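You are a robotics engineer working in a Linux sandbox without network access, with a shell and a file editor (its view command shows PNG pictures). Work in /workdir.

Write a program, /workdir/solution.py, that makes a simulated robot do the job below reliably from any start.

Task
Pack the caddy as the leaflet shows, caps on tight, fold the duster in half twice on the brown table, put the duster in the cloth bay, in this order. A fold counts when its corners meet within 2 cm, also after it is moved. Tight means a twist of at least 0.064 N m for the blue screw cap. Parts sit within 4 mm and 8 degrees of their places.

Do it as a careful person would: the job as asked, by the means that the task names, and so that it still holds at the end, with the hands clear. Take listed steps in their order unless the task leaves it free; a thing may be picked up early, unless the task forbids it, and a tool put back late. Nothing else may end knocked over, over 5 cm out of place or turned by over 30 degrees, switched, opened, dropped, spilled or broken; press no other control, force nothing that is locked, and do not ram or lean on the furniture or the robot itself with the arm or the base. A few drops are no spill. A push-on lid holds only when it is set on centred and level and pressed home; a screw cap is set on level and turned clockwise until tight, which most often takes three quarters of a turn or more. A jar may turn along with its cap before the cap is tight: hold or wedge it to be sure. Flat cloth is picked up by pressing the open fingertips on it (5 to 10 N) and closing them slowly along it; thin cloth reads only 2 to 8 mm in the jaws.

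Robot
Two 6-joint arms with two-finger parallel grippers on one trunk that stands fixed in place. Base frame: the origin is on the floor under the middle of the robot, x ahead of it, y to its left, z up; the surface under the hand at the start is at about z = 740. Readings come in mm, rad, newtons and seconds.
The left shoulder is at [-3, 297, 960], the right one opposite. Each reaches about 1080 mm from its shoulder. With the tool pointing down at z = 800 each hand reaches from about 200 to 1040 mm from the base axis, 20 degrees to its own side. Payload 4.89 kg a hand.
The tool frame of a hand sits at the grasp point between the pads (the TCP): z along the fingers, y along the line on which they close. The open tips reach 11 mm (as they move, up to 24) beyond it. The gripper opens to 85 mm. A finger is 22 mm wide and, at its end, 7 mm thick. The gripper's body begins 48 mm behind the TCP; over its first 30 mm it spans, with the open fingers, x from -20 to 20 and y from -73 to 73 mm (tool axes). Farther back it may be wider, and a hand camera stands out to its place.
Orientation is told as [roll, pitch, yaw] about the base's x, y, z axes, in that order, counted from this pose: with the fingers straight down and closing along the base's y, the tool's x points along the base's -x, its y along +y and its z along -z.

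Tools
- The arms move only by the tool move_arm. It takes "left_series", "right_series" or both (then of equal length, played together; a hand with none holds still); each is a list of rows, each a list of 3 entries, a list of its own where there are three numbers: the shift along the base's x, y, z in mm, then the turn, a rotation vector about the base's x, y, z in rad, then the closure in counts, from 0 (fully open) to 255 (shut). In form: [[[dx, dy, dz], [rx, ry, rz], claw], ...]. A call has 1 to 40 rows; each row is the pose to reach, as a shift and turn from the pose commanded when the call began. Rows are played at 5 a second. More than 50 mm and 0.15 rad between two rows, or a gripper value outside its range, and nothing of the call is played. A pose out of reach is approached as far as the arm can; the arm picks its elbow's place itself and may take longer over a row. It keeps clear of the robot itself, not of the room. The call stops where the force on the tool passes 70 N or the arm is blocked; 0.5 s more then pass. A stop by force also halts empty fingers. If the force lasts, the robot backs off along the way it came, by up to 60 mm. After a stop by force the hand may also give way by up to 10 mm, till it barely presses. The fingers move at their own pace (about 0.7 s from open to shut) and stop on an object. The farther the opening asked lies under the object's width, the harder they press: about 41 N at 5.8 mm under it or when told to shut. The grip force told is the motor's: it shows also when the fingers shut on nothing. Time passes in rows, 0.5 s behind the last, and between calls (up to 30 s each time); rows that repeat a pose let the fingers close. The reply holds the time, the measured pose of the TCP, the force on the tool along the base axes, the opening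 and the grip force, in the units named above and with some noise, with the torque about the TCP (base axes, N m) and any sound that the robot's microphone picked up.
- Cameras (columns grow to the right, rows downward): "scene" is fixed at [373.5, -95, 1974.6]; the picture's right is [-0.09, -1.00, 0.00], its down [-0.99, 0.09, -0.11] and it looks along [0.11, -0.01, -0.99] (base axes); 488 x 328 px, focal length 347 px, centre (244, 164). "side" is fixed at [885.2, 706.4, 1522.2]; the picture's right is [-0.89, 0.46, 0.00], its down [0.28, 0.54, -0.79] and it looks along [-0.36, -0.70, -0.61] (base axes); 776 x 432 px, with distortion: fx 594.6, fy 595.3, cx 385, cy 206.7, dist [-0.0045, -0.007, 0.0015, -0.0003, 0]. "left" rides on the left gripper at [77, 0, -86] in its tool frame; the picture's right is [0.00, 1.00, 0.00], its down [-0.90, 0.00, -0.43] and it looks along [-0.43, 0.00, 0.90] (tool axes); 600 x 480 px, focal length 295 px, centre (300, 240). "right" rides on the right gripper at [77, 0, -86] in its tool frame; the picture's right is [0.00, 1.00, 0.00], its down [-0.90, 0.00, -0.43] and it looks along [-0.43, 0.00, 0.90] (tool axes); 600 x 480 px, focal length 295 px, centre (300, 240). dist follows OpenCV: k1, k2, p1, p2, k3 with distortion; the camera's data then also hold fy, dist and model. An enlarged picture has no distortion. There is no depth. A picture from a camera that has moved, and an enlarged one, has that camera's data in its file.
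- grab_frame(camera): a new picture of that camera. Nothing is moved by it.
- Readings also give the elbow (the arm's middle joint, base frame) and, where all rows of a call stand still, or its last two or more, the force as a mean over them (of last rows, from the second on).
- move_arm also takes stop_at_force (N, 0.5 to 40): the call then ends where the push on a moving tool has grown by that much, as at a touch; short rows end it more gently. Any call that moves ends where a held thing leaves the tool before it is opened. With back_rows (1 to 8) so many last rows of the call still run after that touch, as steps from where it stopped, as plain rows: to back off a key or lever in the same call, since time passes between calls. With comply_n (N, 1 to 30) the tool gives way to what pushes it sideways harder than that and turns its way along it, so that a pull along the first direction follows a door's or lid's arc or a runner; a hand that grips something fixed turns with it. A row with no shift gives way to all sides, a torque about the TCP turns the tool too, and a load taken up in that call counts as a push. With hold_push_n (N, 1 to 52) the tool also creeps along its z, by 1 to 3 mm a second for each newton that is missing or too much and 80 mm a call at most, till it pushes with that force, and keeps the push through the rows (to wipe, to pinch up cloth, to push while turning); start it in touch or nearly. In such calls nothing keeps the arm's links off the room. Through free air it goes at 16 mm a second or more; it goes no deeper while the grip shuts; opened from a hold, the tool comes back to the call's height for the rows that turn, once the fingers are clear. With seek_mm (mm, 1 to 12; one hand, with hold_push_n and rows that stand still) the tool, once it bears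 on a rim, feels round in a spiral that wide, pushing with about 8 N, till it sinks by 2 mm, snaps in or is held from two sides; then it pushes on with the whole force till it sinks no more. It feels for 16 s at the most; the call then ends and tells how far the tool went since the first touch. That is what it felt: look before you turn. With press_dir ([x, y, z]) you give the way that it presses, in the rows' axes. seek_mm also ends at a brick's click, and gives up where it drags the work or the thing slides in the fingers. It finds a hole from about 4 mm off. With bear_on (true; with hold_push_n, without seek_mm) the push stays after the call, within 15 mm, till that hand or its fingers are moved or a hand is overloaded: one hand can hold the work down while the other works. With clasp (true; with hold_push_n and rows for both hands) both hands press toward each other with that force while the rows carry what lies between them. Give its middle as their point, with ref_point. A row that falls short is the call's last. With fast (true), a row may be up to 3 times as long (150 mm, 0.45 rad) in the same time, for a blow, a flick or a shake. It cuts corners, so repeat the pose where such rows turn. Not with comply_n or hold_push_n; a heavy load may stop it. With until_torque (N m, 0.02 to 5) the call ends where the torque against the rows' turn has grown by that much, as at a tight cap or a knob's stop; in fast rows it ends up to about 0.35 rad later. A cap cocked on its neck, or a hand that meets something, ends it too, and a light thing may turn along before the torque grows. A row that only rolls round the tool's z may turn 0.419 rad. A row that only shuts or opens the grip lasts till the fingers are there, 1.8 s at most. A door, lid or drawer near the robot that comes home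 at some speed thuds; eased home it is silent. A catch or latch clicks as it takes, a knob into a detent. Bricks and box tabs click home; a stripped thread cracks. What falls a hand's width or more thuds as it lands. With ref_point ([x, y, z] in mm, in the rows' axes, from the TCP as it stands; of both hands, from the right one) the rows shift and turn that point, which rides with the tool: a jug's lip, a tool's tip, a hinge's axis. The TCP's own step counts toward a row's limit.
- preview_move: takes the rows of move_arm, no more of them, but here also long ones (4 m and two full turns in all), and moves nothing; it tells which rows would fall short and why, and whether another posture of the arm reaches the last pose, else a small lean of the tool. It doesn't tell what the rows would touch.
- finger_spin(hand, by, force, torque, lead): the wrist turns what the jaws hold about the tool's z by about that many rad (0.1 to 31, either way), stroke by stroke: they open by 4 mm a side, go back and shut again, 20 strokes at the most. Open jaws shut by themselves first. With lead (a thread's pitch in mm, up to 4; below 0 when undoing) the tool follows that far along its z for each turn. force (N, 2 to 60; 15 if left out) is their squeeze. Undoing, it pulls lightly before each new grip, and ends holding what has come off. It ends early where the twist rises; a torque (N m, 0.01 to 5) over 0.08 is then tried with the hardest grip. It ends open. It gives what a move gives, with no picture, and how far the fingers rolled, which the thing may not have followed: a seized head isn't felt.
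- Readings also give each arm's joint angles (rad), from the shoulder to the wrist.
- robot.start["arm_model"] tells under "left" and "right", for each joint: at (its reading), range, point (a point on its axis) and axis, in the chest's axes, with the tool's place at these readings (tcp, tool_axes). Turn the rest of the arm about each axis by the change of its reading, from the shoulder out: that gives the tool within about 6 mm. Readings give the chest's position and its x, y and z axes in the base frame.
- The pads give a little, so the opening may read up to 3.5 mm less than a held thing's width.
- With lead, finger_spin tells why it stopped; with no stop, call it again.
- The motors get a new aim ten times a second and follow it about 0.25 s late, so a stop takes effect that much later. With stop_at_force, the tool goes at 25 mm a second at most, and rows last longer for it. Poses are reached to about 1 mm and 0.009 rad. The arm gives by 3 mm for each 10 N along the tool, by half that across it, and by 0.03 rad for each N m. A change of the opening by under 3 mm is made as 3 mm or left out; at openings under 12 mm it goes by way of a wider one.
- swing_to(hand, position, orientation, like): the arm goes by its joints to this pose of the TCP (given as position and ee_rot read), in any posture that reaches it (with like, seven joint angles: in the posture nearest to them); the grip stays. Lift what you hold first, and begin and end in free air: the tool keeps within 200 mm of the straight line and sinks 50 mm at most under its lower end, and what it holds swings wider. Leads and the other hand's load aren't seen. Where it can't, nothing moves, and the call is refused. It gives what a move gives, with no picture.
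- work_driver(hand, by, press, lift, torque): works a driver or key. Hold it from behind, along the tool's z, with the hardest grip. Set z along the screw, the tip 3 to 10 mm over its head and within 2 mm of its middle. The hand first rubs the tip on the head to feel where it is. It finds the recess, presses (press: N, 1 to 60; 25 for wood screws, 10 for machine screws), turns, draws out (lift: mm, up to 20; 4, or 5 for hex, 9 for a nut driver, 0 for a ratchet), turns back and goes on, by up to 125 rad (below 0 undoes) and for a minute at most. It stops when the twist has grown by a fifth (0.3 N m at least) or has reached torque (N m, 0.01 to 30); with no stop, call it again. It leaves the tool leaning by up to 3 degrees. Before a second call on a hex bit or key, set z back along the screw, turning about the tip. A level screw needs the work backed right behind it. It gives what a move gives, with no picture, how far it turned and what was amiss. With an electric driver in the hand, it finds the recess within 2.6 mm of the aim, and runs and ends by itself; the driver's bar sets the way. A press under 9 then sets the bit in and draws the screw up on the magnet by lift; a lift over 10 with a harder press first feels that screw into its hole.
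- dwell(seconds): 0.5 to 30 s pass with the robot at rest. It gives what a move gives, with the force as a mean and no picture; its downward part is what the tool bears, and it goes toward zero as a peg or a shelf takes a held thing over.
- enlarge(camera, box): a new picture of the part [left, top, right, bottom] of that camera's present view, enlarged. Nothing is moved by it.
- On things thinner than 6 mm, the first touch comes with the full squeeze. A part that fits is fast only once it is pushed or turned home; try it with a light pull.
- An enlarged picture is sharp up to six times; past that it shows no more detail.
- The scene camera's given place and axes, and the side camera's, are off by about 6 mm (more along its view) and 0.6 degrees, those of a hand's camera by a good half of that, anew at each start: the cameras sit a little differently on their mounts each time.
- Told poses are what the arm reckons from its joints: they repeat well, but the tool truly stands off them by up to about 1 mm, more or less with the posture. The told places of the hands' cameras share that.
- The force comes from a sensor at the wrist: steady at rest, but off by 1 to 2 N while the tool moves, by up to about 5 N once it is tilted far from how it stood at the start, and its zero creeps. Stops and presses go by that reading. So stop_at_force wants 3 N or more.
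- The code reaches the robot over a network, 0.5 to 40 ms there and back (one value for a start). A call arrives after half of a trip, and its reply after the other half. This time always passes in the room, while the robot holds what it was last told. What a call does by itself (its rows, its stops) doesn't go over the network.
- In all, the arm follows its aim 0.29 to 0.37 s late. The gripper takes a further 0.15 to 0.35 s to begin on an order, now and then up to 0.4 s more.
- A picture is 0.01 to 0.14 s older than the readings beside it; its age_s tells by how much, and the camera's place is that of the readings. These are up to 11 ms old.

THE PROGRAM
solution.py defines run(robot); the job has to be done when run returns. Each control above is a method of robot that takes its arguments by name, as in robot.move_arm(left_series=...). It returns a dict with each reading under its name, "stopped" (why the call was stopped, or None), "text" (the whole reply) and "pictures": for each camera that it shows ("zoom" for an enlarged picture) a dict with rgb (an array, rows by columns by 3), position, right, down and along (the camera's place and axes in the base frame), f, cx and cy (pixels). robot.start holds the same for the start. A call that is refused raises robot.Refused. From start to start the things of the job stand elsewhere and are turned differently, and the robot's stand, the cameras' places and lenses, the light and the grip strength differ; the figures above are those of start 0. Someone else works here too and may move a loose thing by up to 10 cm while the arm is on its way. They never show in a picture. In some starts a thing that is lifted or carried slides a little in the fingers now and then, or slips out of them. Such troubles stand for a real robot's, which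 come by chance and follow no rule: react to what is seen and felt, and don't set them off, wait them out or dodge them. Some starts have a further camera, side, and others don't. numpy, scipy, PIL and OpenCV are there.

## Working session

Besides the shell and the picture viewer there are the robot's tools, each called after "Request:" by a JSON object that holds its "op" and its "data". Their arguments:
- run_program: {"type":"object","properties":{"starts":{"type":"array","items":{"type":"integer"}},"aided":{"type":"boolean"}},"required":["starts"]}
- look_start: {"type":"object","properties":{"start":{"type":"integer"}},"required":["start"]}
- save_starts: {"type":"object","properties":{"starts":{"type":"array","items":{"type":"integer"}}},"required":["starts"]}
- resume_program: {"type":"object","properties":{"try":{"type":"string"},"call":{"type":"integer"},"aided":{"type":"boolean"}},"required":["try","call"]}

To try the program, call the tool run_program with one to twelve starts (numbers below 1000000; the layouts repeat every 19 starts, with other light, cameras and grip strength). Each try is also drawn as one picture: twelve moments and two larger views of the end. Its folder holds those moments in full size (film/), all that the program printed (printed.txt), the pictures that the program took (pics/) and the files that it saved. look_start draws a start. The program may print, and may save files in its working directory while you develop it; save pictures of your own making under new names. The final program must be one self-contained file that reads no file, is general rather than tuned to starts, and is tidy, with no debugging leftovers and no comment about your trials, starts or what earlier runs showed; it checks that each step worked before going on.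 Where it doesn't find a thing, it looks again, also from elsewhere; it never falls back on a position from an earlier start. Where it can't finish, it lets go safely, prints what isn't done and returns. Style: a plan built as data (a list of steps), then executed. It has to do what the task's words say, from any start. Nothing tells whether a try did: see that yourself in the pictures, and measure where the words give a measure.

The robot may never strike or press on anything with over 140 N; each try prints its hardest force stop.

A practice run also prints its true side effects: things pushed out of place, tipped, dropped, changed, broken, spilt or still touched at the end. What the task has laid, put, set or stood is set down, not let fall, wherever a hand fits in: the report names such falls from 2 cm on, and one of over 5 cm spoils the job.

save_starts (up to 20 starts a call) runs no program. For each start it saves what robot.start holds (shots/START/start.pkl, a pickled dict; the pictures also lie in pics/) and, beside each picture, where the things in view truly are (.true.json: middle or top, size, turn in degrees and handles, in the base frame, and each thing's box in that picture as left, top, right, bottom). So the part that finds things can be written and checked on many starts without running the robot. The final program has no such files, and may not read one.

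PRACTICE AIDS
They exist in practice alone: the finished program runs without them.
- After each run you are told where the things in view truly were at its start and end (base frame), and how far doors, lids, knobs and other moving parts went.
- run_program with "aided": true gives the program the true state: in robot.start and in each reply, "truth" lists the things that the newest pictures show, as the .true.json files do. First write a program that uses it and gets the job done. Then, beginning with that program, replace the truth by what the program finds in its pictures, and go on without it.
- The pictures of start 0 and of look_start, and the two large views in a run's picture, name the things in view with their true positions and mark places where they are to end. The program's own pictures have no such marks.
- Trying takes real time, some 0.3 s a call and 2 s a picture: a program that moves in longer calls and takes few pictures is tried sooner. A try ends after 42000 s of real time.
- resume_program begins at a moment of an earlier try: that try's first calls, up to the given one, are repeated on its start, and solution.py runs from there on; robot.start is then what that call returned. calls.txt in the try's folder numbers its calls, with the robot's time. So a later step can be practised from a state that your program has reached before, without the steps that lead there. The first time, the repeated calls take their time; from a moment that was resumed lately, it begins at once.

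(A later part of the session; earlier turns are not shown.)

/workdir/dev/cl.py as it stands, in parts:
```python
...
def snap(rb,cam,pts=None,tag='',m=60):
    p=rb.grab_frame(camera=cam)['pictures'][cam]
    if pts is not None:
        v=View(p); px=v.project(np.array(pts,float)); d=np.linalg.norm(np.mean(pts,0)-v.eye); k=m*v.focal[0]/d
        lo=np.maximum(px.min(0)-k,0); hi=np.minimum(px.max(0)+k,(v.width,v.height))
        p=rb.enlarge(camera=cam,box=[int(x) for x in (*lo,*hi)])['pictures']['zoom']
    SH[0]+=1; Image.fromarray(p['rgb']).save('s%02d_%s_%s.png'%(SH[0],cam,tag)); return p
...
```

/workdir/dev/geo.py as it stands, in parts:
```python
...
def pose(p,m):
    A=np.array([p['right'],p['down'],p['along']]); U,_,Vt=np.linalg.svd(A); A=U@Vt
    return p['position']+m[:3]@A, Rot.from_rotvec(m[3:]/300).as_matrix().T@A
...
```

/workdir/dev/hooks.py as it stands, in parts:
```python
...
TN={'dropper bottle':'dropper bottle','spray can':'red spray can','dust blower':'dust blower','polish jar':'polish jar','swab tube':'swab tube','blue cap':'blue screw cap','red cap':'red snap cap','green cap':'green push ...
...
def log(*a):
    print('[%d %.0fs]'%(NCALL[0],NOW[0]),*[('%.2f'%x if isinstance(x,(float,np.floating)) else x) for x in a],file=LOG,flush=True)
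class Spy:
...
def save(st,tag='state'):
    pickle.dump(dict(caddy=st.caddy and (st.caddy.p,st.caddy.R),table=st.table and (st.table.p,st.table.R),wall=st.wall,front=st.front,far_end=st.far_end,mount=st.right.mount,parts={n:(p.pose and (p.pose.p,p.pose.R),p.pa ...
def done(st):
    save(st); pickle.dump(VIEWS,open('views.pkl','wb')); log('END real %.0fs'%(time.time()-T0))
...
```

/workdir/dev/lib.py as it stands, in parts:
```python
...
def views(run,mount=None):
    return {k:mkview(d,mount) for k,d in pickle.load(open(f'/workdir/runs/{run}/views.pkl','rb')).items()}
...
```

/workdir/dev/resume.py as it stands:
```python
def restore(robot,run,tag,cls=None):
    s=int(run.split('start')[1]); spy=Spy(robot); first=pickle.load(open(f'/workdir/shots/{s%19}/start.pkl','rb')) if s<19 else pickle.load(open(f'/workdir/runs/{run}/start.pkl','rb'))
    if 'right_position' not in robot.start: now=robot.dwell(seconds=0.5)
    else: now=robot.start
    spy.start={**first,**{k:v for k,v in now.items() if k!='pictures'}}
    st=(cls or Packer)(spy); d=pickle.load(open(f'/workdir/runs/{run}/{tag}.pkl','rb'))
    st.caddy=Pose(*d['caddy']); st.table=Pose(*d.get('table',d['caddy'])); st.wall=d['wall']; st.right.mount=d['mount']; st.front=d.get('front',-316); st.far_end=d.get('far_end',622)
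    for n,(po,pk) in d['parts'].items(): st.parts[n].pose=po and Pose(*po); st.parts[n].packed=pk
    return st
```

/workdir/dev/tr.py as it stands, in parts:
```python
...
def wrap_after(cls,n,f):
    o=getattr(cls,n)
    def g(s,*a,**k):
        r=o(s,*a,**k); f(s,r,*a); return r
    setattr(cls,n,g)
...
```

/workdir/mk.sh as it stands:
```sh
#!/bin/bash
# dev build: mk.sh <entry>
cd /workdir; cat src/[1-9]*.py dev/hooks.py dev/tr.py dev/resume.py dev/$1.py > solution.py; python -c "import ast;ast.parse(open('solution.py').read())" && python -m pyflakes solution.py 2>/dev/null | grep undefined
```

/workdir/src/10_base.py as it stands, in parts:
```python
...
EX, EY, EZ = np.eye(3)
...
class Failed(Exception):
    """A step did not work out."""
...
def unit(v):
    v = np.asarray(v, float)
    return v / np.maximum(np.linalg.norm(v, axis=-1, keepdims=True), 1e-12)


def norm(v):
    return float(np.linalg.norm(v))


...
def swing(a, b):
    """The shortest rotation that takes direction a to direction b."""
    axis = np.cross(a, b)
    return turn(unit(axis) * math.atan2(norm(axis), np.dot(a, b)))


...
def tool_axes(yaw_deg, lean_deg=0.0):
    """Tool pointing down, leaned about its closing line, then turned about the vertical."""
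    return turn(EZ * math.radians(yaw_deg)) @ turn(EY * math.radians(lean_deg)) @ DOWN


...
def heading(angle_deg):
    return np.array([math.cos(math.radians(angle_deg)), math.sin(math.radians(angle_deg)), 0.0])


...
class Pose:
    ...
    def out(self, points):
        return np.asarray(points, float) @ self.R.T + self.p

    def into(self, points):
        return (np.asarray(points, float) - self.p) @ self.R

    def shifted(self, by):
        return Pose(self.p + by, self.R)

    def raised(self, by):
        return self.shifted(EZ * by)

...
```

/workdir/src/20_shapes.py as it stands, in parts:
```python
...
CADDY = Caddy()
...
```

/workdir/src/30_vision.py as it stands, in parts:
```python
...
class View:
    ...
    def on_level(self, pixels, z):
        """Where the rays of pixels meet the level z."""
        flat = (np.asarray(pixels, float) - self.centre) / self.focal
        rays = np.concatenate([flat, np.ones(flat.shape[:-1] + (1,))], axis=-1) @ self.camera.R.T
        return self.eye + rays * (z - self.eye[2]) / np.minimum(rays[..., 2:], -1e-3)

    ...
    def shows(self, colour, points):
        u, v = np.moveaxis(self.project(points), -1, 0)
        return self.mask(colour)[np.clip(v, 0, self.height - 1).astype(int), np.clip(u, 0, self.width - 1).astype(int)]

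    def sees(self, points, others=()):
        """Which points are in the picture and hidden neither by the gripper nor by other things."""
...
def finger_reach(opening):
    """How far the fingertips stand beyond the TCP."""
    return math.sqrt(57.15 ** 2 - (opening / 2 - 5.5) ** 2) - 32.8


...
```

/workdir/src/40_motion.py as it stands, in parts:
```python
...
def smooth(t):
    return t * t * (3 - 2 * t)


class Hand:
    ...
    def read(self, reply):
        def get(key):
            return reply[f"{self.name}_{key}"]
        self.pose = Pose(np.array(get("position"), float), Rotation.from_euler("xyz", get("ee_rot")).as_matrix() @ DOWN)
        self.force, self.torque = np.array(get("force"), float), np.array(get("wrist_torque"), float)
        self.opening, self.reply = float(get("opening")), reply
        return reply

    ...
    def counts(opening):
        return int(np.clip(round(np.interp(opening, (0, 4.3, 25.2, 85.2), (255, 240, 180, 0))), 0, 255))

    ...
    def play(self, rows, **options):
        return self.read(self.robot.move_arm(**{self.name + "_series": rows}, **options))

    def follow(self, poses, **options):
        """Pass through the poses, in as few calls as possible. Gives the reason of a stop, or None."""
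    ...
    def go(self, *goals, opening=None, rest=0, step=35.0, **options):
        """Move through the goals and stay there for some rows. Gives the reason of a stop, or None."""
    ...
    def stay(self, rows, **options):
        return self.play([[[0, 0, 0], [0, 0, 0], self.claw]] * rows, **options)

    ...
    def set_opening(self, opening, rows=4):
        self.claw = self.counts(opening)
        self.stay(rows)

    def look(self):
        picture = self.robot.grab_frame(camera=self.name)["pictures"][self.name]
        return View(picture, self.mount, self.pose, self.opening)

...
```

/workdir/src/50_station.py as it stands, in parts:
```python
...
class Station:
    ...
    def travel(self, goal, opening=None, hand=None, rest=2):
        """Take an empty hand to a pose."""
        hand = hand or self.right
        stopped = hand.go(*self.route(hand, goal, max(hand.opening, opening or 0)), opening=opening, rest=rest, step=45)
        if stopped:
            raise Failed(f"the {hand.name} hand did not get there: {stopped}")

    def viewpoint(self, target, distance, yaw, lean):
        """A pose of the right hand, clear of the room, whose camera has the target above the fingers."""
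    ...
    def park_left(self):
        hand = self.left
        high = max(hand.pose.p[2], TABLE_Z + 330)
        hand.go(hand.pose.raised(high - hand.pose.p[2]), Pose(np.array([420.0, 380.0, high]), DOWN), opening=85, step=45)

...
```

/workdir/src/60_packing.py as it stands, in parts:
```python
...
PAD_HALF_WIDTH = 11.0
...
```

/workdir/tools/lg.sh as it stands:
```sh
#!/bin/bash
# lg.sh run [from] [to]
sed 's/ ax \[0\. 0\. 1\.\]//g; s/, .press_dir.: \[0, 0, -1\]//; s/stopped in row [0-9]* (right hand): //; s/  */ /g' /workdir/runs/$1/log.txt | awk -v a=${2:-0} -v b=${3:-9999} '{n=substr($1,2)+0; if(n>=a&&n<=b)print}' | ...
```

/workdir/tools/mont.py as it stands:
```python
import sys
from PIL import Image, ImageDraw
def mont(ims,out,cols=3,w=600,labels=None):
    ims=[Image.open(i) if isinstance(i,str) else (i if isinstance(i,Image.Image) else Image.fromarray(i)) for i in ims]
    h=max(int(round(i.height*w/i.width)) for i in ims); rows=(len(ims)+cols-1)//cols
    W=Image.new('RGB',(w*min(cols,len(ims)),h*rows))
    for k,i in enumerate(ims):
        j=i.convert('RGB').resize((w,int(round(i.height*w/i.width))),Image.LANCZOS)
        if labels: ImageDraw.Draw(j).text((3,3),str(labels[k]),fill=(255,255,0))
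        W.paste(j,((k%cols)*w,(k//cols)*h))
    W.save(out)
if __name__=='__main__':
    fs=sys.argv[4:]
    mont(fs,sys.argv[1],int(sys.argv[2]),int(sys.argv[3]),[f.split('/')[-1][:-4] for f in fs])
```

View /workdir/view/b.png

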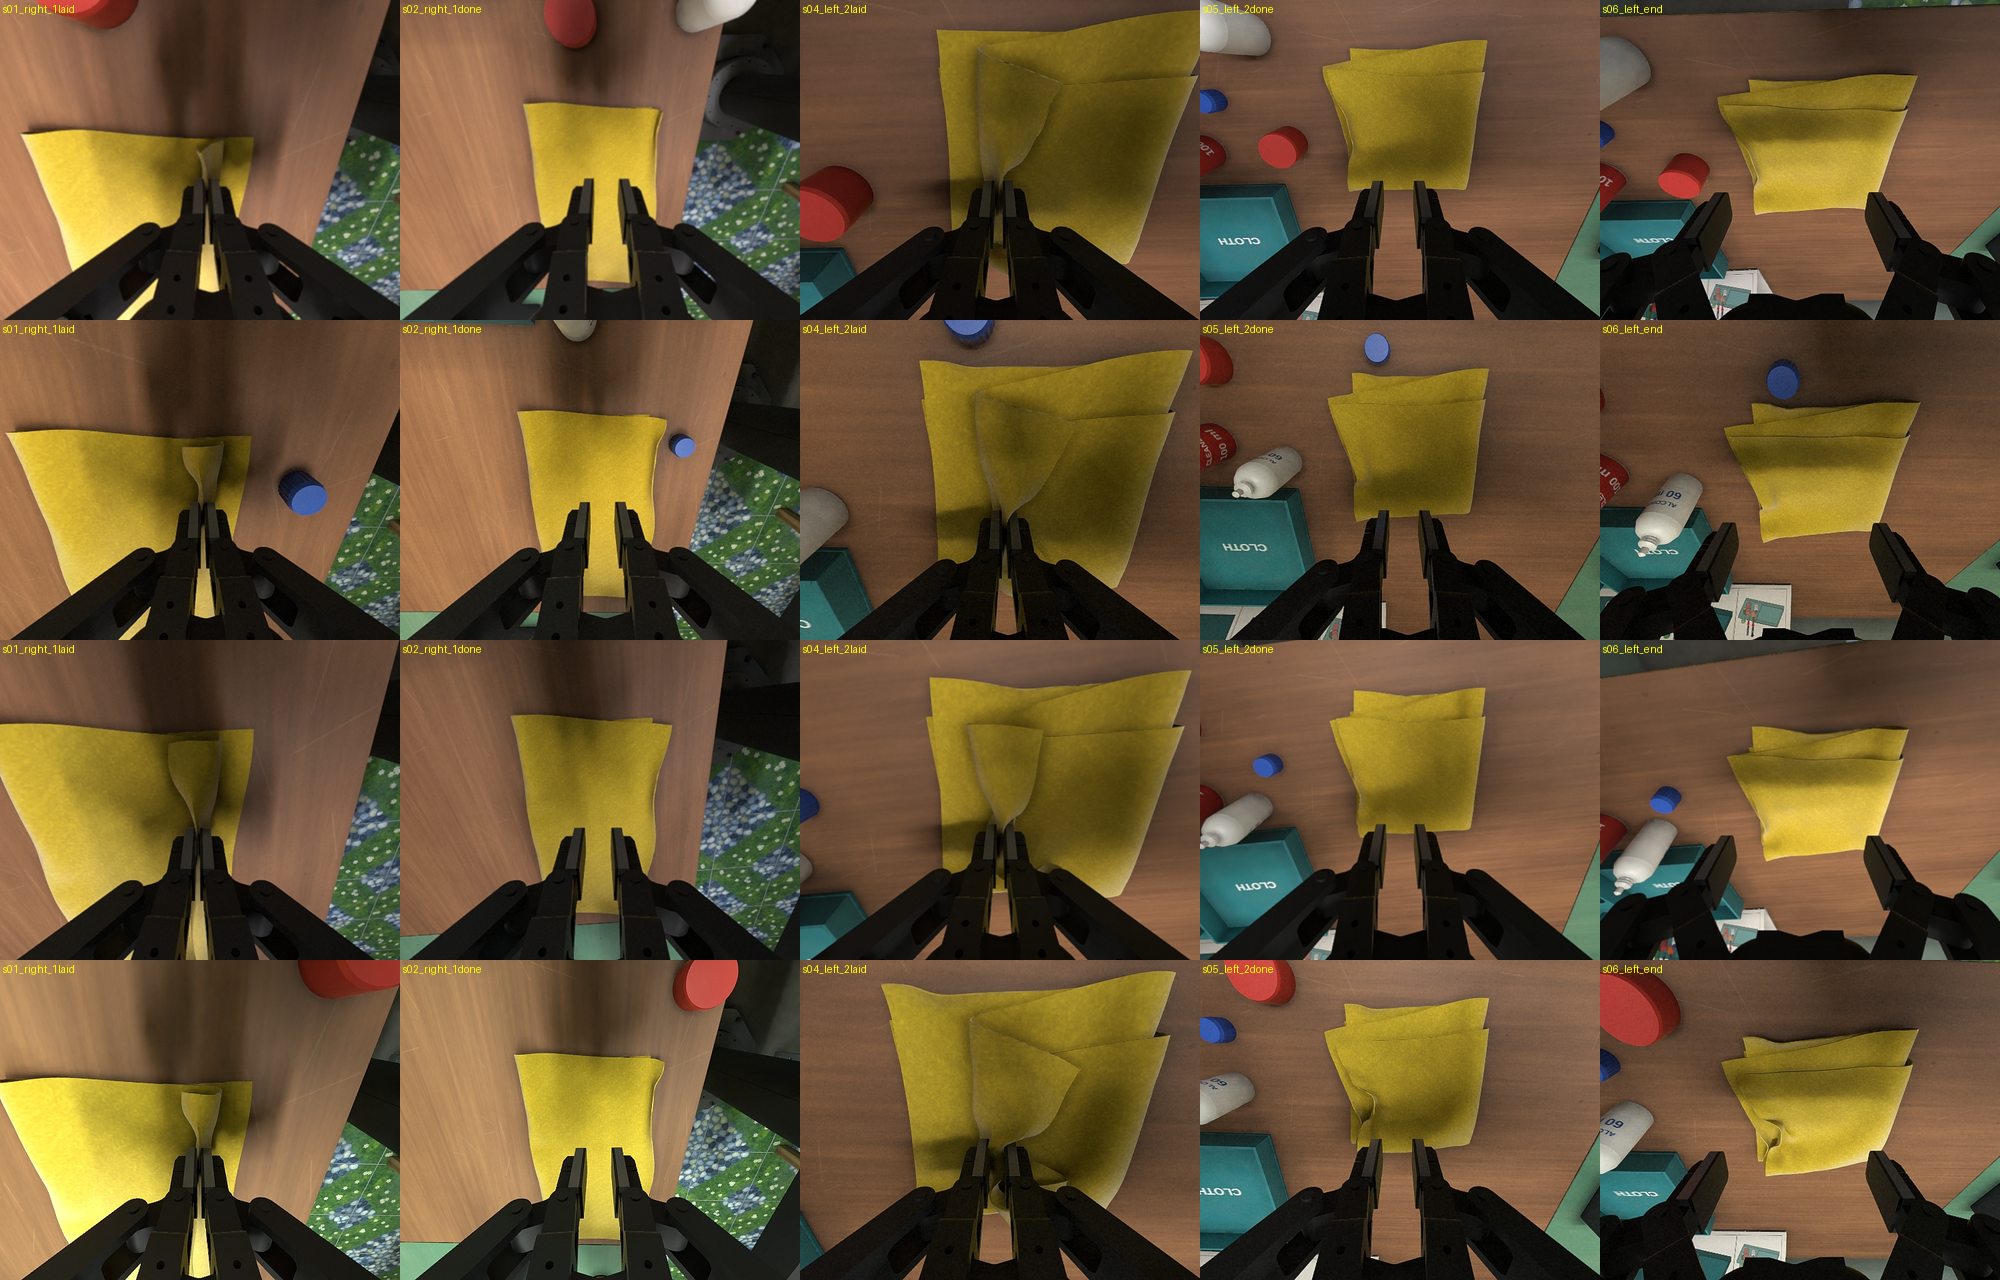

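```bash
cd /workdir; cat > src/70_duster.py <<'E'

# -------------------------------------------------------------------------------------- duster

@dataclass
class Sheet:
    """The duster as seen from above: its outline on the table, and its four outermost corners."""
    outline: np.ndarray
    near_left: np.ndarray
    near_right: np.ndarray
    far_right: np.ndarray
    far_left: np.ndarray

    @property
    def corners(self):
        return np.array([self.near_left, self.near_right, self.far_right, self.far_left])

    @property
    def middle(self):
        return self.corners.mean(axis=0)

    @property
    def ahead(self):
        return (self.far_left + self.far_right - self.near_left - self.near_right) / 2

    @property
    def leftward(self):
        return (self.far_left + self.near_left - self.far_right - self.near_right) / 2

    def edge(self, point, outward):
        """Where a finger's track through a point leaves the cloth."""
        offsets = self.outline - point
        on_track = np.abs(offsets @ np.cross(EZ, outward)) < PAD_HALF_WIDTH
        return point + outward * (offsets[on_track] @ outward).max()


def sheet_in(view, table, height):
    """The duster in a picture, or None unless all of it shows."""
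    mask = cv2.morphologyEx(view.mask("yellow").astype(np.uint8), cv2.MORPH_OPEN, np.ones((2, 2), np.uint8))
    mask &= view.mask("yellow")
    contours = cv2.findContours(cv2.morphologyEx(mask, cv2.MORPH_CLOSE, np.ones((5, 5), np.uint8)),
                                cv2.RETR_EXTERNAL, cv2.CHAIN_APPROX_NONE)[0]
    if not contours:
        return None
    outline = view.on_level(max(contours, key=cv2.contourArea)[:, 0] + 0.5, table.p[2] + height)
    middle, size, angle = cv2.minAreaRect(table.into(outline)[:, :2].astype(np.float32))
    if min(size) < 60 or not view.sees(outline + 4 * unit(outline - outline.mean(axis=0))).all():
        return None
    outline[:, 2] = table.p[2]
    yaw = (angle + 45) % 90 - 45
    return Sheet(outline, *(outline[np.argmax(outline @ table.R @ heading(yaw + a))] for a in (135, -135, -45, 45)))


def together(hands, paths, **options):
    """Take one hand or both along paths of equal length. Gives the reason of a stop, or None."""
    reply = hands[0].robot.move_arm(**{h.name + "_series": h.rows(path) for h, path in zip(hands, paths)}, **options)
    for hand in hands:
        hand.read(reply)
    return reply["stopped"]


def shift_together(hands, shift, step, rest=1):
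    count = max(1, math.ceil(1.5 * norm(shift) / step))
    shares = np.r_[smooth(np.arange(1, count + 1) / count), np.ones(rest)]
    return together(hands, [[hand.pose.shifted(s * shift) for s in shares] for hand in hands])


def mirrored(point, origin, normal):
    return point - 2 * np.dot(point - origin, normal) * normal


@dataclass
class Pinch:
    opening: float    # of the jaws as they are set on the cloth
    beyond: float     # the outer finger stands this far beyond the cloth's edge
    short: float      # the pinch is laid down this far short of its place, as the hem springs out
    height: float     # of the fingertips as they let go
    release: float    # opening as they let go
    sweep: float      # they then move on by this much, to turn the hem over


FIRST_FOLD = Pinch(36, 4, 10, 16, 16, 45)
SECOND_FOLD = Pinch(42, 4, 26, 20, 20, 52)
CARRY = Pinch(56, 2, 0, 8, 40, 0)
PRESS = 7.0
INSET = 62.0


class Folder(Packer):
    """Folds the duster and lays it in the cloth bay."""

    def __init__(self, robot):
        super().__init__(robot)
        self.sheet = None

    def find_duster(self, distance, height=1.0):
        """Measure the duster from above, from farther off if need be."""
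        target = self.table.out((-80, 440, 0)) if self.sheet is None else self.sheet.middle
        for more, yaw in ((0, 0), (90, 0), (140, 30), (140, -40)):
            self.travel(self.viewpoint(target, distance + more, yaw, 8), opening=85, rest=3)
            self.sheet = sheet_in(self.right.look(), self.table, height)
            if self.sheet is not None:
                return self.sheet
        raise Failed("the duster was not found")

    def pinch(self, hands, edges, inward, how, sides):
        """Pinch up the cloth at points of its edge, each with a hand whose camera is to that side of the way inward."""
        tools = []
        for hand, edge, side in zip(hands, edges, sides):
            x = side * np.cross(EZ, inward)
            R = np.c_[x, np.cross(-EZ, x), -EZ]
            tools.append(Pose(edge + inward * (how.opening / 2 - how.beyond) + EZ * (finger_reach(how.opening) + 8), R))
        for hand, tool in reversed(list(zip(hands, tools))):
            self.travel(tool.raised(70), how.opening, hand, rest=0)
        shift_together(hands, -70 * EZ, 25, 2)
        for _ in range(2):
            together(hands, [[hand.pose] * 7 for hand in hands], hold_push_n=PRESS)
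            if min(hand.force[2] for hand in hands) > PRESS - 3:
                break
        claws = np.r_[np.linspace(hands[0].claw, 255, 10), 255, 255]
        rows = [[(inward * min(i / 9, 1) * (how.opening / 2 + 1)).tolist(), [0, 0, 0], int(claw)] for i, claw in enumerate(claws)]
        reply = self.robot.move_arm(**{hand.name + "_series": rows for hand in hands}, hold_push_n=PRESS)
        for hand in hands:
            hand.read(reply)
            hand.claw = 255

    def turn_over(self, hands, origin, inward, how):
        """Carry the pinched edge over a crease through origin, lay it down, and stroke its hem flat."""
        paths = []
        for hand in hands:
            start = hand.pose
            goal = mirrored(start.p, origin, inward) - inward * how.short
            goal[2] = self.table_z + finger_reach(0) + how.height
            paths.append([Pose(start.p + (goal - start.p) * smooth(t) + EZ * 100 * math.sin(math.pi * t) ** 0.9, start.R)
                          for t in np.linspace(0, 1, 24)[1:]])
        together(hands, paths)
        for hand in hands:
            hand.claw = hand.counts(how.release)
        shift_together(hands, 0 * EZ, 1, 4)
        shift_together(hands, inward * how.sweep, 8)
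        shift_together(hands, 90 * EZ, 35, 0)

    def first_fold(self):
        sheet = self.find_duster(450)
        across = unit(sheet.leftward)
        inward = -unit(unit(sheet.ahead) + np.cross(across, EZ))
        edges = [sheet.edge(p, -inward) for p in (sheet.far_left - INSET * across, sheet.far_right + INSET * across)]
        hands = [self.left, self.right]
        self.pinch(hands, edges, inward, FIRST_FOLD, (-1, 1))
        self.turn_over(hands, sheet.middle, inward, FIRST_FOLD)
        self.park_left()

    def second_fold(self):
        sheet = self.find_duster(380, 4)
        inward = unit(sheet.near_right - sheet.near_left)
        edge = sheet.edge((sheet.near_left + sheet.far_left) / 2, -inward)
        self.pinch([self.right], [edge], inward, SECOND_FOLD, (-1,))
        self.turn_over([self.right], (sheet.near_left + sheet.near_right) / 2, inward, SECOND_FOLD)

    def stow(self):
        hand, sheet = self.right, self.find_duster(300, 8)
        inward = unit(sheet.ahead)
        edge = sheet.edge((sheet.near_left + sheet.near_right) / 2, -inward)
        length = np.dot(sheet.edge(sheet.middle, inward) - edge, inward)
        self.pinch([hand], [edge], inward, CARRY, (1,))
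        trail = length - CARRY.opening
        start = hand.pose
        hand.follow([start.shifted(trail * (inward * (1 - math.cos(a)) * 0.7 + EZ * math.sin(a)) + EZ * 60 * a / (math.pi / 2))
                     for a in smooth(np.linspace(0, 1, 12)[1:]) * math.pi / 2])
        bay = self.caddy @ Pose(CADDY.BAY)
        ahead = bay.R[:, 0]
        end = Pose(bay.p + ahead * (length / 2 - trail) + EZ * (finger_reach(0) + CARRY.height), swing(inward, ahead) @ start.R)
        hand.go(end.shifted(ahead * (trail + 10) + EZ * (hand.pose.p[2] - end.p[2])), rest=3, step=25)
        hand.go(end.shifted(ahead * (trail + 10) + EZ * (trail + 5)), end.shifted(ahead * trail * 0.5 + EZ * trail * 0.7), end, rest=1, step=20)
        hand.set_opening(CARRY.release)
        hand.go(hand.pose.raised(120))
E
cat > dev/trd.py <<'E'
exec(open('/workdir/dev/cl.py').read().split('def resumed')[0].split('SH=[0]')[1].join(['from PIL import Image\nSH=[0]','']))
def spread(tag):
    c=corners(); d=c[:,None]-c; log('##',tag,'left',c[3]-c[0],'right',c[2]-c[1],'L-R',(c[0]+c[3]-c[1]-c[2])/2,'3d',np.linalg.norm(d,axis=-1).max(),'xy',np.linalg.norm(d[...,:2],axis=-1).max(),'z',c[:,2],'open',TRUE['duster']['lies_open'],'top',TRUE['duster']['top_z'])
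_tg=together
def together(hands,paths,**o):
    r=_tg(hands,paths,**o)
    if VERBOSE and not o: hands[0].look(); log('      t',hands[-1].pose.p-EZ*finger_reach(hands[-1].opening),[h.opening for h in hands],corners().astype(int).tolist())
    return r
VERBOSE=False
wrap_after(Folder,'find_duster',lambda s,r,*a: (log('   sheet',r.corners[:,:2].round().astype(int).tolist(),'true',corners()[:,:2].astype(int).tolist()),spread('seen')))
wrap_after(Folder,'pinch',lambda s,r,*a: log('   pinched',[(h.opening,h.pose.p) for h in a[0]]))
E
cat > dev/d6.py <<'E'
exec(open('/workdir/dev/trd.py').read())
VERBOSE=True
def quick(st,robot):
    t=TRUE['cloth bay']['top']; st.caddy=st.table=Pose(np.array([t[0],t[1]-77,740.])); st.wall=-255; st.front=-310; st.far_end=622
    for n,p in st.parts.items():
        t=TRUE.get(TN[n])
        if t and p.stands: p.pose=Pose(np.r_[t['centre'][:2],740.])
    st.park_left()
def run(robot):
    st=Folder(Spy(robot)); rb=st.robot
    try:
        quick(st,robot)
        for m in ('first_fold','second_fold','stow'):
            log('=====',m); getattr(st,m)(); save(st,'state_%03d'%NCALL[0])
        st.find_duster(300,12)
    finally: done(st)
E
./mk.sh d6
```

```text
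(no output)
```

Request:
{"op": "run_program", "data": {"starts": [4,2], "aided": true}}

```text
start 4: the program crashed; ended at 9 s after 3 calls; force stops 0; side effects: none; picture: runs/018_start4/film.png
truly, at the start (base frame, mm): dropper bottle middle [474.0, -166.0, 785.0], turned 12.0 degrees; red spray can middle [602.0, -267.0, 793.0], turned -123.0 degrees; dust blower middle [589.0, -367.0, 796.0], turned -97.0 degrees; polish jar middle [593.0, -482.0, 764.0], turned -112.0 degrees; swab tube middle [577.0, -556.0, 778.0], turned -37.0 degrees; soft dusting brush middle [494.0, -460.0, 759.0], turned 0.0 degrees; stiff flux brush middle [530.0, -460.0, 759.0], turned 0.0 degrees; blue screw cap middle [538.0, -230.0, 750.0], turned 104.0 degrees; red snap cap middle [593.0, -157.0, 755.0], turned -96.0 degrees; green push cap middle [526.0, -328.0, 748.0], turned -92.0 degrees; duster middle [669.0, 82.0, 741.0], its own corners [[504.0, 251.0, 742.0], [503.0, -72.0, 741.0], [826.0, -80.0, 741.0], [827.0, 243.0, 741.0]], 100% lying open; brown table top [794.0, -170.0, 740.0], turned -90.0 degrees; cloth bay top [759.0, -283.0, 746.0], turned -90.0 degrees; brush rest middle [513.0, -445.0, 749.0], turned -90.0 degrees; teal caddy middle [759.0, -360.0, 766.0], turned -90.0 degrees
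truly, at the end (base frame, mm): dropper bottle middle [474.0, -166.0, 785.0], turned 12.0 degrees; red spray can middle [602.0, -267.0, 793.0], turned -123.0 degrees; dust blower middle [589.0, -367.0, 796.0], turned -97.0 degrees; polish jar middle [593.0, -482.0, 764.0], turned -112.0 degrees; swab tube middle [577.0, -556.0, 778.0], turned -37.0 degrees; soft dusting brush middle [494.0, -460.0, 759.0], turned 0.0 degrees; stiff flux brush middle [530.0, -460.0, 759.0], turned 0.0 degrees; blue screw cap middle [538.0, -230.0, 750.0], turned 104.0 degrees; red snap cap middle [593.0, -157.0, 755.0], turned -96.0 degrees; green push cap middle [526.0, -328.0, 748.0], turned -92.0 degrees; duster middle [669.0, 82.0, 741.0], its own corners [[504.0, 251.0, 742.0], [503.0, -72.0, 741.0], [826.0, -80.0, 741.0], [827.0, 243.0, 741.0]], 100% lying open; brown table top [794.0, -170.0, 740.0], turned -90.0 degrees; cloth bay top [759.0, -283.0, 746.0], turned -90.0 degrees; wire reel middle [554.0, 395.0, 750.0], turned -90.0 degrees; label middle [702.0, 375.0, 815.0], turned -90.0 degrees; mailer right inner wall middle [606.0, 511.0, 741.0], turned to 0.0 degrees (shut 90.0, open 0.0)
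truly, parts that move: mailer right inner wall turns from 90 (shut) to 0 (open) degrees: 0 at the start, 0 to 0 on the way, 0 at the end
Traceback (most recent call last):
  File "solution.py", line 1744, in run
    log('=====',m); getattr(st,m)(); save(st,'state_%03d'%NCALL[0])
                    ~~~~~~~~~~~~~^^
  File "solution.py", line 1591, in first_fold
    self.pinch(hands, edges, inward, FIRST_FOLD, (-1, 1))
    ~~~~~~~~~~^^^^^^^^^^^^^^^^^^^^^^^^^^^^^^^^^^^^^^^^^^^
  File "solution.py", line 1710, in g
    r=o(s,*a,**k); f(s,r,*a); return r
  File "solution.py", line 1556, in pinch
    self.travel(tool.raised(70), how.opening, hand, rest=0)
    ~~~~~~~~~~~^^^^^^^^^^^^^^^^^^^^^^^^^^^^^^^^^^^^^^^^^^^^
  File "solution.py", line 814, in travel
    stopped = hand.go(*self.route(hand, goal, max(hand.opening, opening or 0)), opening=opening, rest=rest, step=45)
                       ~~~~~~~~~~^^^^^^^^^^^^^^^^^^^^^^^^^^^^^^^^^^^^^^^^^^^^^
  File "solution.py", line 808, in route
    raise Failed("no free way for the hand")
<run_path>.Failed: no free way for the hand

start 2: the program ran to its end; ended at 126 s after 53 calls; force stops 0; side effects: none; picture: runs/018_start2/film.png
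truly, at the start (base frame, mm): dropper bottle middle [447.0, -169.0, 785.0], turned -148.0 degrees; red spray can middle [425.0, -260.0, 793.0], turned -79.0 degrees; dust blower middle [445.0, -377.0, 796.0], turned -66.0 degrees; polish jar middle [442.0, -506.0, 764.0], turned -73.0 degrees; swab tube middle [500.0, -574.0, 778.0], turned 102.0 degrees; soft dusting brush middle [337.0, -445.0, 759.0], turned 5.0 degrees; stiff flux brush middle [373.0, -442.0, 759.0], turned 5.0 degrees; blue screw cap middle [382.0, -158.0, 750.0], turned 176.0 degrees; red snap cap middle [341.0, -270.0, 755.0], turned -101.0 degrees; green push cap middle [371.0, -337.0, 748.0], turned -84.0 degrees; duster middle [538.0, 67.0, 741.0], its own corners [[350.0, 212.0, 742.0], [394.0, -109.0, 741.0], [715.0, -72.0, 741.0], [671.0, 249.0, 741.0]], 100% lying open; brown table top [644.0, -170.0, 740.0], turned -90.0 degrees; cloth bay top [609.0, -283.0, 746.0], turned -90.0 degrees; brush rest middle [355.0, -428.0, 749.0], turned -85.0 degrees; teal caddy middle [609.0, -360.0, 766.0], turned -90.0 degrees; cleaning kit leaflet middle [859.0, -245.0, 873.0], turned -87.0 degrees
truly, at the end (base frame, mm): dropper bottle middle [447.0, -169.0, 785.0], turned -148.0 degrees; red spray can middle [425.0, -260.0, 793.0], turned -79.0 degrees; dust blower middle [445.0, -377.0, 796.0], turned -66.0 degrees; polish jar middle [442.0, -506.0, 764.0], turned -73.0 degrees; swab tube middle [500.0, -574.0, 778.0], turned 102.0 degrees; soft dusting brush middle [337.0, -445.0, 759.0], turned 5.0 degrees; stiff flux brush middle [373.0, -442.0, 759.0], turned 5.0 degrees; blue screw cap middle [382.0, -158.0, 750.0], turned 176.0 degrees; red snap cap middle [341.0, -270.0, 755.0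], turned -101.0 degrees; green push cap middle [371.0, -337.0, 748.0], turned -84.0 degrees; duster middle [621.0, -276.0, 757.0], its own corners [[565.0, -360.0, 754.0], [562.0, -304.0, 747.0], [545.0, -353.0, 747.0], [555.0, -360.0, 749.0]], 23% lying open; brown table top [644.0, -170.0, 740.0], turned -90.0 degrees; cloth bay top [609.0, -283.0, 746.0], turned -90.0 degrees; label middle [552.0, 375.0, 815.0], turned -90.0 degrees; wire reel middle [404.0, 395.0, 750.0], turned -90.0 degrees; label feeder middle [595.0, 375.0, 777.0], turned -90.0 degrees
```

```bash
cd /workdir; W=200 tools/lg.sh 018_start2 | sed 's/\.0\b//g; s/np.float64//g' | grep -v 'move_arm.*hold_push'; ls runs/018_start2/pics | grep -v json | tail -12 | tr '\n' ' '
```

```text
[1 5s] ===== first_fold
[3 10s] sheet [[355, 213], [399, -106], [717, -69], [674, 249]] true [[350, 212], [394, -109], [715, -72], [671, 249]]
[3 10s] ## seen left [321. 37. -1.] right [321. 37. 0.] L-R [-44. 321. 0.5] 3d 462.47 xy 462.47 z [742. 741. 741. 741.] open 1.00 top 743.00
[7 26s] t [696.7 -8.7 747.8] [36, 35.7] [[350, 212, 742], [394, -109, 741], [715, -72, 741], [671, 249, 741]]
[9 31s] pinched [(2.4, array([654.7, 183.9, 765.6])), (2.4, array([678.4, -10.9, 765.4]))]
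[11 36s] t [427.6 -42.5 752.91] [2.4, 2.4] [[355, 212, 742], [398, -108, 741], [451, -99, 752], [405, 210, 753]]
[13 38s] t [427.5 -42.6 752.91] [16.4, 16.4] [[355, 212, 742], [398, -108, 741], [456, -99, 744], [407, 212, 743]]
[15 41s] t [383.3 -48.3 752.61] [16.4, 16.4] [[355, 212, 742], [398, -108, 741], [388, -110, 748], [383, 190, 775]]
[17 43s] t [383.4 -48.1 842.81] [16.4, 16.4] [[355, 212, 742], [398, -108, 741], [388, -110, 748], [355, 206, 755]]
[18 49s] ===== second_fold
[20 56s] sheet [[354, 210], [391, -109], [551, -99], [514, 225]] true [[355, 212], [398, -108], [388, -110], [355, 206]]
[20 56s] ## seen left [ 0. -6. 13.] right [-10. -2. 7.] L-R [-38. 318. 4.] 3d 323.74 xy 323.69 z [742. 741. 748. 755.] open 0.54 top 758.00
[23 62s] t [436.4 198.1 747.79] [42] [[355, 212, 742], [398, -108, 741], [388, -110, 748], [355, 206, 755]]
[25 67s] pinched [(6.6, array([438.8, 177.3, 766.3]))]
[27 72s] t [462.7 -33.9 756.66] [3.8] [[393, -11, 747], [398, -106, 741], [388, -107, 744], [386, -17, 768]]
[29 74s] t [462.7 -33.9 756.72] [19.9] [[385, -18, 749], [398, -106, 741], [388, -107, 743], [380, -24, 759]]
[31 77s] t [468.8 -84.6 756.82] [19.9] [[396, -100, 746], [398, -105, 741], [388, -107, 741], [392, -106, 744]]
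[33 79s] t [468.5 -85. 847.12] [19.9] [[396, -100, 747], [398, -106, 741], [388, -107, 741], [392, -106, 744]]
[33 79s] ===== stow
[37 84s] sheet [[365, 50], [392, -102], [551, -94], [535, 67]] true [[396, -100], [398, -106], [388, -107], [392, -106]]
[37 84s] ## seen left [-4. -6. -3.] right [-10. -1. 0.] L-R [1. 3.5 4.5] 3d 12.21 xy 10.63 z [747. 741. 741. 744.] open 0.28 top 771.00
[40 92s] t [405. -23.3 747.98] [55.6] [[396, -100, 747], [398, -106, 741], [388, -107, 741], [392, -106, 744]]
[42 98s] pinched [(5.2, array([434.2, -20.7, 767.5]))]
[53 126s] sheet [[537, -236], [558, -353], [714, -340], [694, -191]] true [[565, -360], [562, -304], [545, -353], [555, -360]]
[53 126s] ## seen left [-10. 0. -5.] right [-17. -49. 0.] L-R [ 6.5 -31.5 4.5] 3d 56.52 xy 56.44 z [754. 747. 747. 749.] open 0.23 top 779.00
[53 126s] END real 392s
028_right.png 032_right.png 038_right.png 040_right.png 043_right.png 045_right.png 047_right.png 050_right.png 054_right.png 067_right.png 069_right.png 071_right.png 
```

```bash
cd /workdir; cat > dev/v.py <<'E'
import sys; exec(open('/workdir/dev/lib.py').read())
vs=views(sys.argv[1]); ks=[int(k) for k in sys.argv[4:]] or sorted(vs)
mont([(255*(vs[k].rgb/255.)**.8).astype(np.uint8) for k in ks],'/workdir/view/b.png',int(sys.argv[2]),int(sys.argv[3]),ks)
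E
python dev/v.py 018_start2 3 600 3 20 37 53; ls runs/018_start2/film; python tools/mont.py view/a.png 3 600 runs/018_start2/film/{09,10,11}*; python - <<'E'
from PIL import Image
a,b=Image.open('/workdir/view/a.png'),Image.open('/workdir/view/b.png'); c=Image.new('RGB',(1800,a.height+b.height)); c.paste(b,(0,0)); c.paste(a,(0,b.height)); c.save('/workdir/view/c.png')
E
```

```text
00_0s.png
01_18s.png
02_24s.png
03_36s.png
04_49s.png
05_62s.png
06_67s.png
07_77s.png
08_90s.png
09_106s.png
10_113s.png
11_126s.png
```

View /workdir/view/c.png

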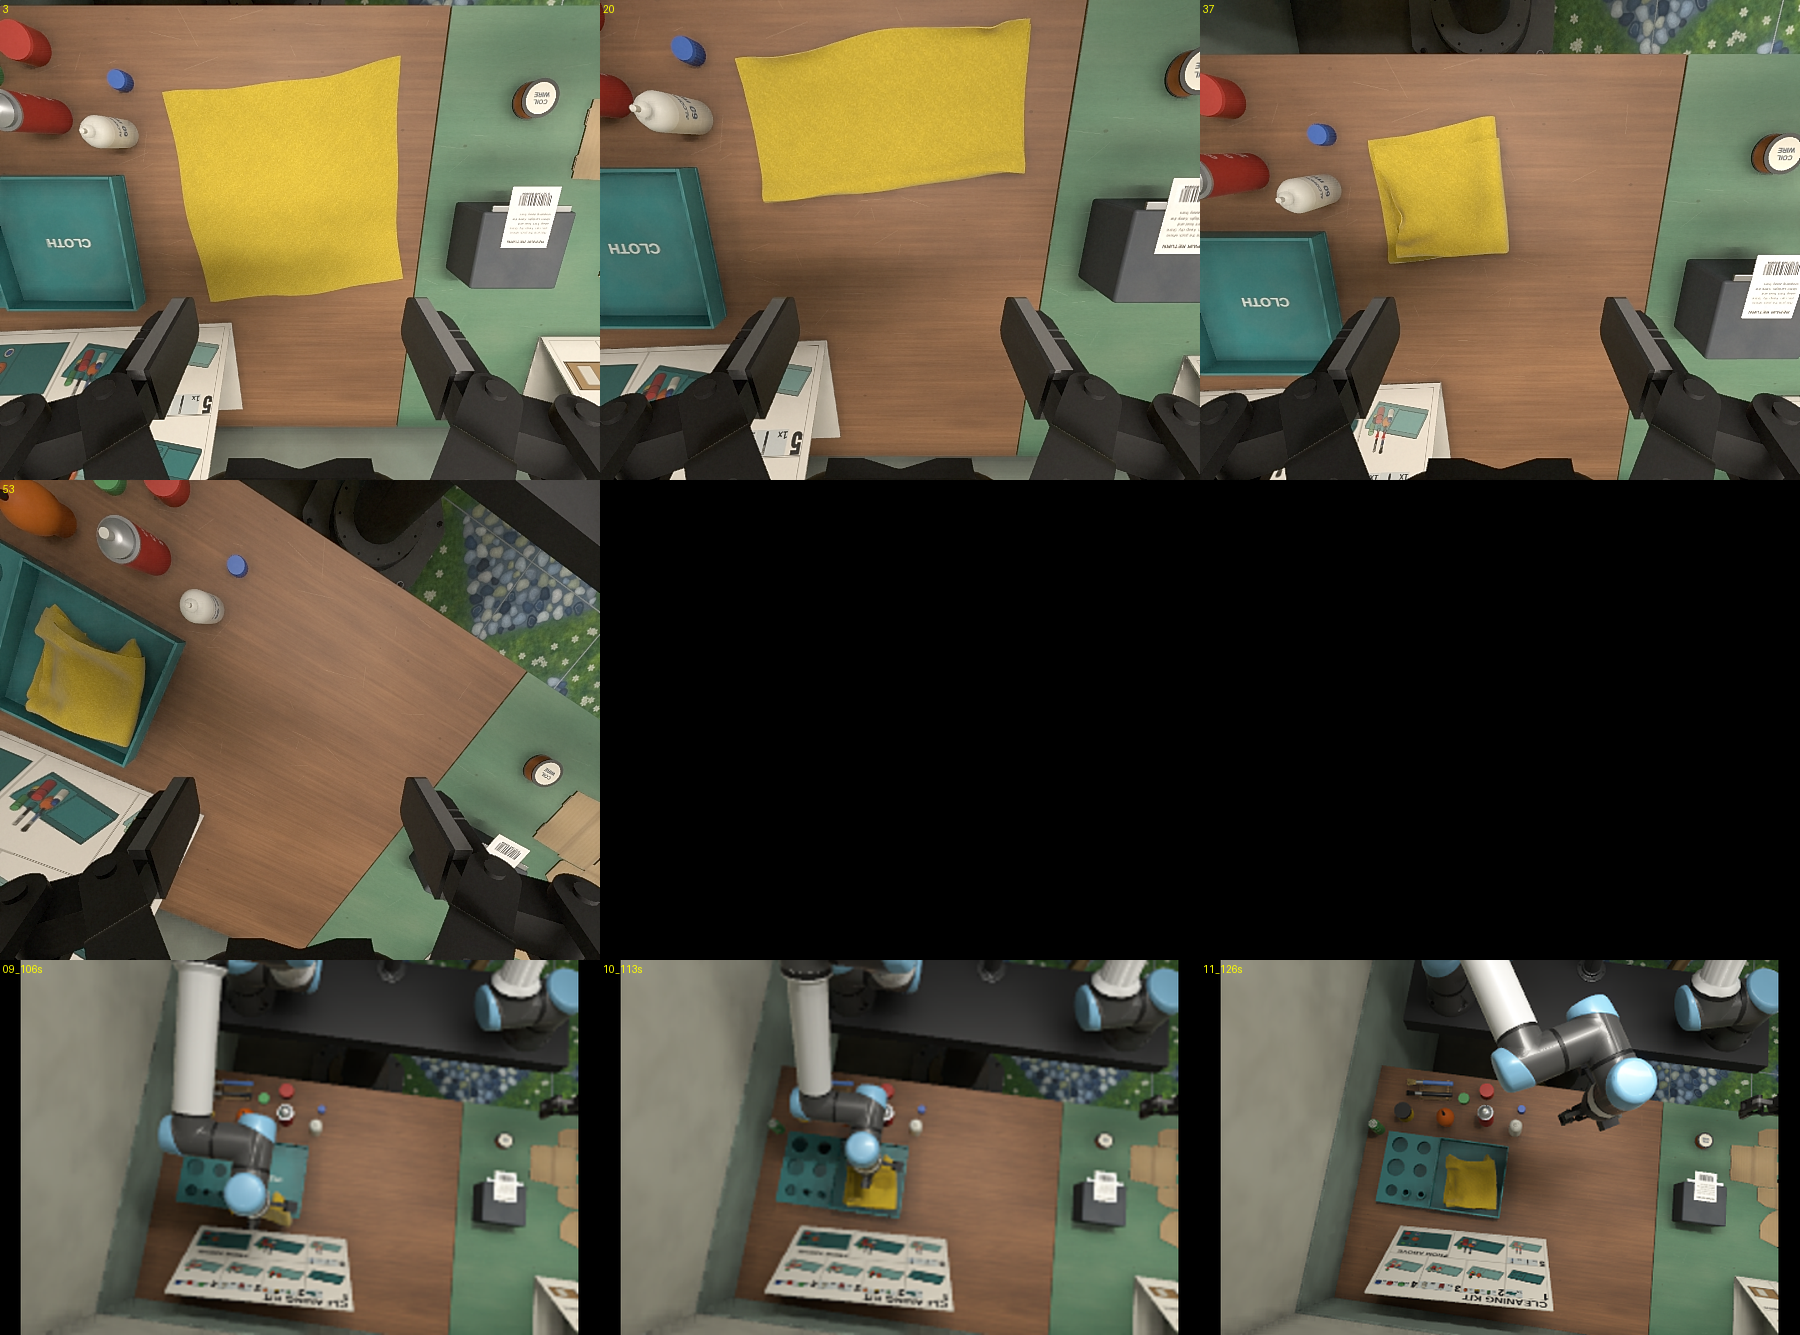

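```bash
cd /workdir; cat > dev/d7.py <<'E'
exec(open('/workdir/dev/trd.py').read())
def top_pinch(st,centre,R,W,F=7):
    h=st.right; tool=Pose(np.r_[centre[:2],st.table_z+finger_reach(W)+12],R)
    st.travel(tool.raised(70),W,rest=0); h.go(tool,rest=2,step=25)
    h.stay(9,hold_push_n=F); log('pressed',h.pose.p[2]-finger_reach(W)-740,h.force)
    rows=[[[0,0,0],[0,0,0],int(k)] for k in np.r_[np.linspace(h.claw,255,14),255,255]]
    h.play(rows,hold_push_n=F); h.claw=255; log('closed',h.opening,h.pose.p[2]-23.8-740)
def peek(st,tag):
    snap(st.robot,'left',[st.right.pose.out(EZ*60)],tag,130); spread(tag); log(corners().astype(int).tolist(),st.right.opening)
def run(robot):
    st=restore(robot,'018_start2','state_033',Folder); h=st.right; V=open('/workdir/dev/variant').read().split(); log(V)
    try:
        sh=sheet_in(h.look(),st.table,8); ex=unit(sh.ahead); ey=np.cross(EZ,ex); yaw=math.degrees(math.atan2(ex[1],ex[0]))
        st.left.go(Pose(np.array([470,260,900.]),tool_axes(-90,-35)),opening=85)
        W=float(V[1]); bay=st.caddy@Pose(CADDY.BAY); back=swing(ex,EX)
        if V[0] in 'AB':
            off=float(V[2])*(ex+ey); mid=sh.middle-off
            top_pinch(st,mid,tool_axes(yaw+(0 if V[0]=='A' else 90)),W); peek(st,'closed')
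            z=h.pose.p[2]; h.go(h.pose.raised(130),step=15,rest=2); peek(st,'up')
            end=Pose(np.r_[(bay.p-back@off)[:2],z+6+1],back@h.pose.R)
            h.go(end.raised(130),step=25,rest=1); h.go(end,step=12,rest=1); peek(st,'down')
            h.stay(5,hold_push_n=4)
            rows=[[[0,0,0],[0,0,0],int(k)] for k in np.r_[np.linspace(255,h.counts(W),12),[h.counts(W)]*2]]
            h.play(rows,hold_push_n=4); h.claw=h.counts(W); peek(st,'open')
        h.go(h.pose.raised(150),step=20); st.travel(st.viewpoint(bay.p,300,0,8),85); snap(st.robot,'right',[bay.p],'end',130); peek(st,'end')
    finally: done(st)
E
echo A 70 0 > dev/variant; ./mk.sh d7
```

```text
(no output)
```

Request:
{"op": "resume_program", "data": {"try": "018_start2", "call": 37, "aided": true}}

```text
start 2: the program ran to its end; ended at 130 s after 25 calls; force stops 0; side effects: none; picture: runs/019_start2/film.png
truly, at the start (base frame, mm): dropper bottle middle [447.0, -169.0, 785.0], turned -148.0 degrees; red spray can middle [425.0, -260.0, 793.0], turned -79.0 degrees; dust blower middle [445.0, -377.0, 796.0], turned -66.0 degrees; polish jar middle [442.0, -506.0, 764.0], turned -73.0 degrees; swab tube middle [500.0, -574.0, 778.0], turned 102.0 degrees; soft dusting brush middle [337.0, -445.0, 759.0], turned 5.0 degrees; stiff flux brush middle [373.0, -442.0, 759.0], turned 5.0 degrees; blue screw cap middle [382.0, -158.0, 750.0], turned 176.0 degrees; red snap cap middle [341.0, -270.0, 755.0], turned -101.0 degrees; green push cap middle [371.0, -337.0, 748.0], turned -84.0 degrees; duster middle [538.0, 67.0, 741.0], its own corners [[350.0, 212.0, 742.0], [394.0, -109.0, 741.0], [715.0, -72.0, 741.0], [671.0, 249.0, 741.0]], 100% lying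 open; brown table top [644.0, -170.0, 740.0], turned -90.0 degrees; cloth bay top [609.0, -283.0, 746.0], turned -90.0 degrees; brush rest middle [355.0, -428.0, 749.0], turned -85.0 degrees; teal caddy middle [609.0, -360.0, 766.0], turned -90.0 degrees; cleaning kit leaflet middle [859.0, -245.0, 873.0], turned -87.0 degrees
truly, at the end (base frame, mm): dropper bottle middle [447.0, -169.0, 785.0], turned -148.0 degrees; red spray can middle [425.0, -260.0, 793.0], turned -79.0 degrees; dust blower middle [445.0, -377.0, 796.0], turned -66.0 degrees; polish jar middle [442.0, -506.0, 764.0], turned -73.0 degrees; swab tube middle [500.0, -574.0, 778.0], turned 102.0 degrees; soft dusting brush middle [337.0, -445.0, 759.0], turned 5.0 degrees; stiff flux brush middle [373.0, -442.0, 759.0], turned 5.0 degrees; blue screw cap middle [382.0, -158.0, 750.0], turned 176.0 degrees; red snap cap middle [341.0, -270.0, 755.0], turned -101.0 degrees; green push cap middle [371.0, -337.0, 748.0], turned -84.0 degrees; duster middle [609.0, -280.0, 762.0], its own corners [[534.0, -348.0, 747.0], [541.0, -288.0, 747.0], [537.0, -312.0, 747.0], [537.0, -324.0, 747.0]], 18% lying open; brown table top [644.0, -170.0, 740.0], turned -90.0 degrees; cloth bay top [609.0, -283.0, 746.0], turned -90.0 degrees; label middle [552.0, 375.0, 815.0], turned -90.0 degrees; label feeder middle [595.0, 375.0, 777.0], turned -90.0 degrees; wire reel middle [404.0, 395.0, 750.0], turned -90.0 degrees
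```

```bash
cd /workdir; W=200 tools/lg.sh 019_start2 | sed 's/\.0\b//g; s/np.float64//g' ;python tools/mont.py view/b.png 3 500 runs/019_start2/s0*.png; echo B 70 0 > dev/variant
```

```text
[0 84s] ['A', '70', '0']
[5 97s] move_arm {'hold_push_n': 7} -> [461.3 -19.6 759.7] F [-0.7 -1.9 5.9] Tz 0.02 w 70.00
[5 97s] pressed 3.55 [-0.7 -1.9 5.9]
[6 106s] move_arm {'hold_push_n': 7} -> [461.6 -19.4 767.9] F [ 1.6 -0.3 7.6] Tz 0.01 w 8.00
[6 106s] closed 8.00 4.10
[8 106s] ## closed left [-36. -9. -20.] right [-10. -2. 0.] L-R [18. 6.5 13. ] 3d 48.52 xy 42.72 z [764. 741. 741. 744.] open 0.21 top 775.00
[8 106s] [[430, -79, 764], [399, -89, 741], [389, -91, 741], [394, -88, 744]] 8.00
[11 110s] ## up left [ -6. 5. -15.] right [-12. -12. 12.] L-R [ 2. -14.5 21.5] 3d 41.89 xy 23.02 z [834. 799. 811. 819.] open 0.11 top 895.00
[11 110s] [[392, -50, 834], [393, -27, 799], [381, -39, 811], [386, -45, 819]] 4.50
[15 119s] ## down left [-22. 17. -26.] right [ -5. -22. -1.] L-R [ 9.5 -32.5 12.5] 3d 60.44 xy 55.03 z [773. 748. 747. 747.] open 0.14 top 795.00
[15 119s] [[559, -340, 773], [541, -288, 748], [536, -310, 747], [537, -323, 747]] 4.50
[16 121s] move_arm {'hold_push_n': 4} -> [ 608.1 -283.5 778.9] F [-0.6 0.3 4.2] Tz 0.05 w 4.50
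[17 125s] move_arm {'hold_push_n': 4} -> [ 608.1 -283.5 771.4] F [0. 0.5 0.5] Tz 0.01 w 70.30
[19 125s] ## open left [ 5. 23. 0.] right [ -4. -24. 0.] L-R [ -4.5 -35.5 0. ] 3d 59.68 xy 59.68 z [747. 747. 747. 747.] open 0.18 top 795.00
[19 125s] [[532, -347, 747], [541, -288, 747], [537, -312, 747], [537, -324, 747]] 70.30
[25 130s] ## end left [ 3. 24. 0.] right [ -4. -24. 0.] L-R [ -3.5 -36. 0. ] 3d 60.41 xy 60.41 z [747. 747. 747. 747.] open 0.18 top 796.00
[25 130s] [[534, -348, 747], [541, -288, 747], [537, -312, 747], [537, -324, 747]] 85.00
[25 130s] END real 526s
```

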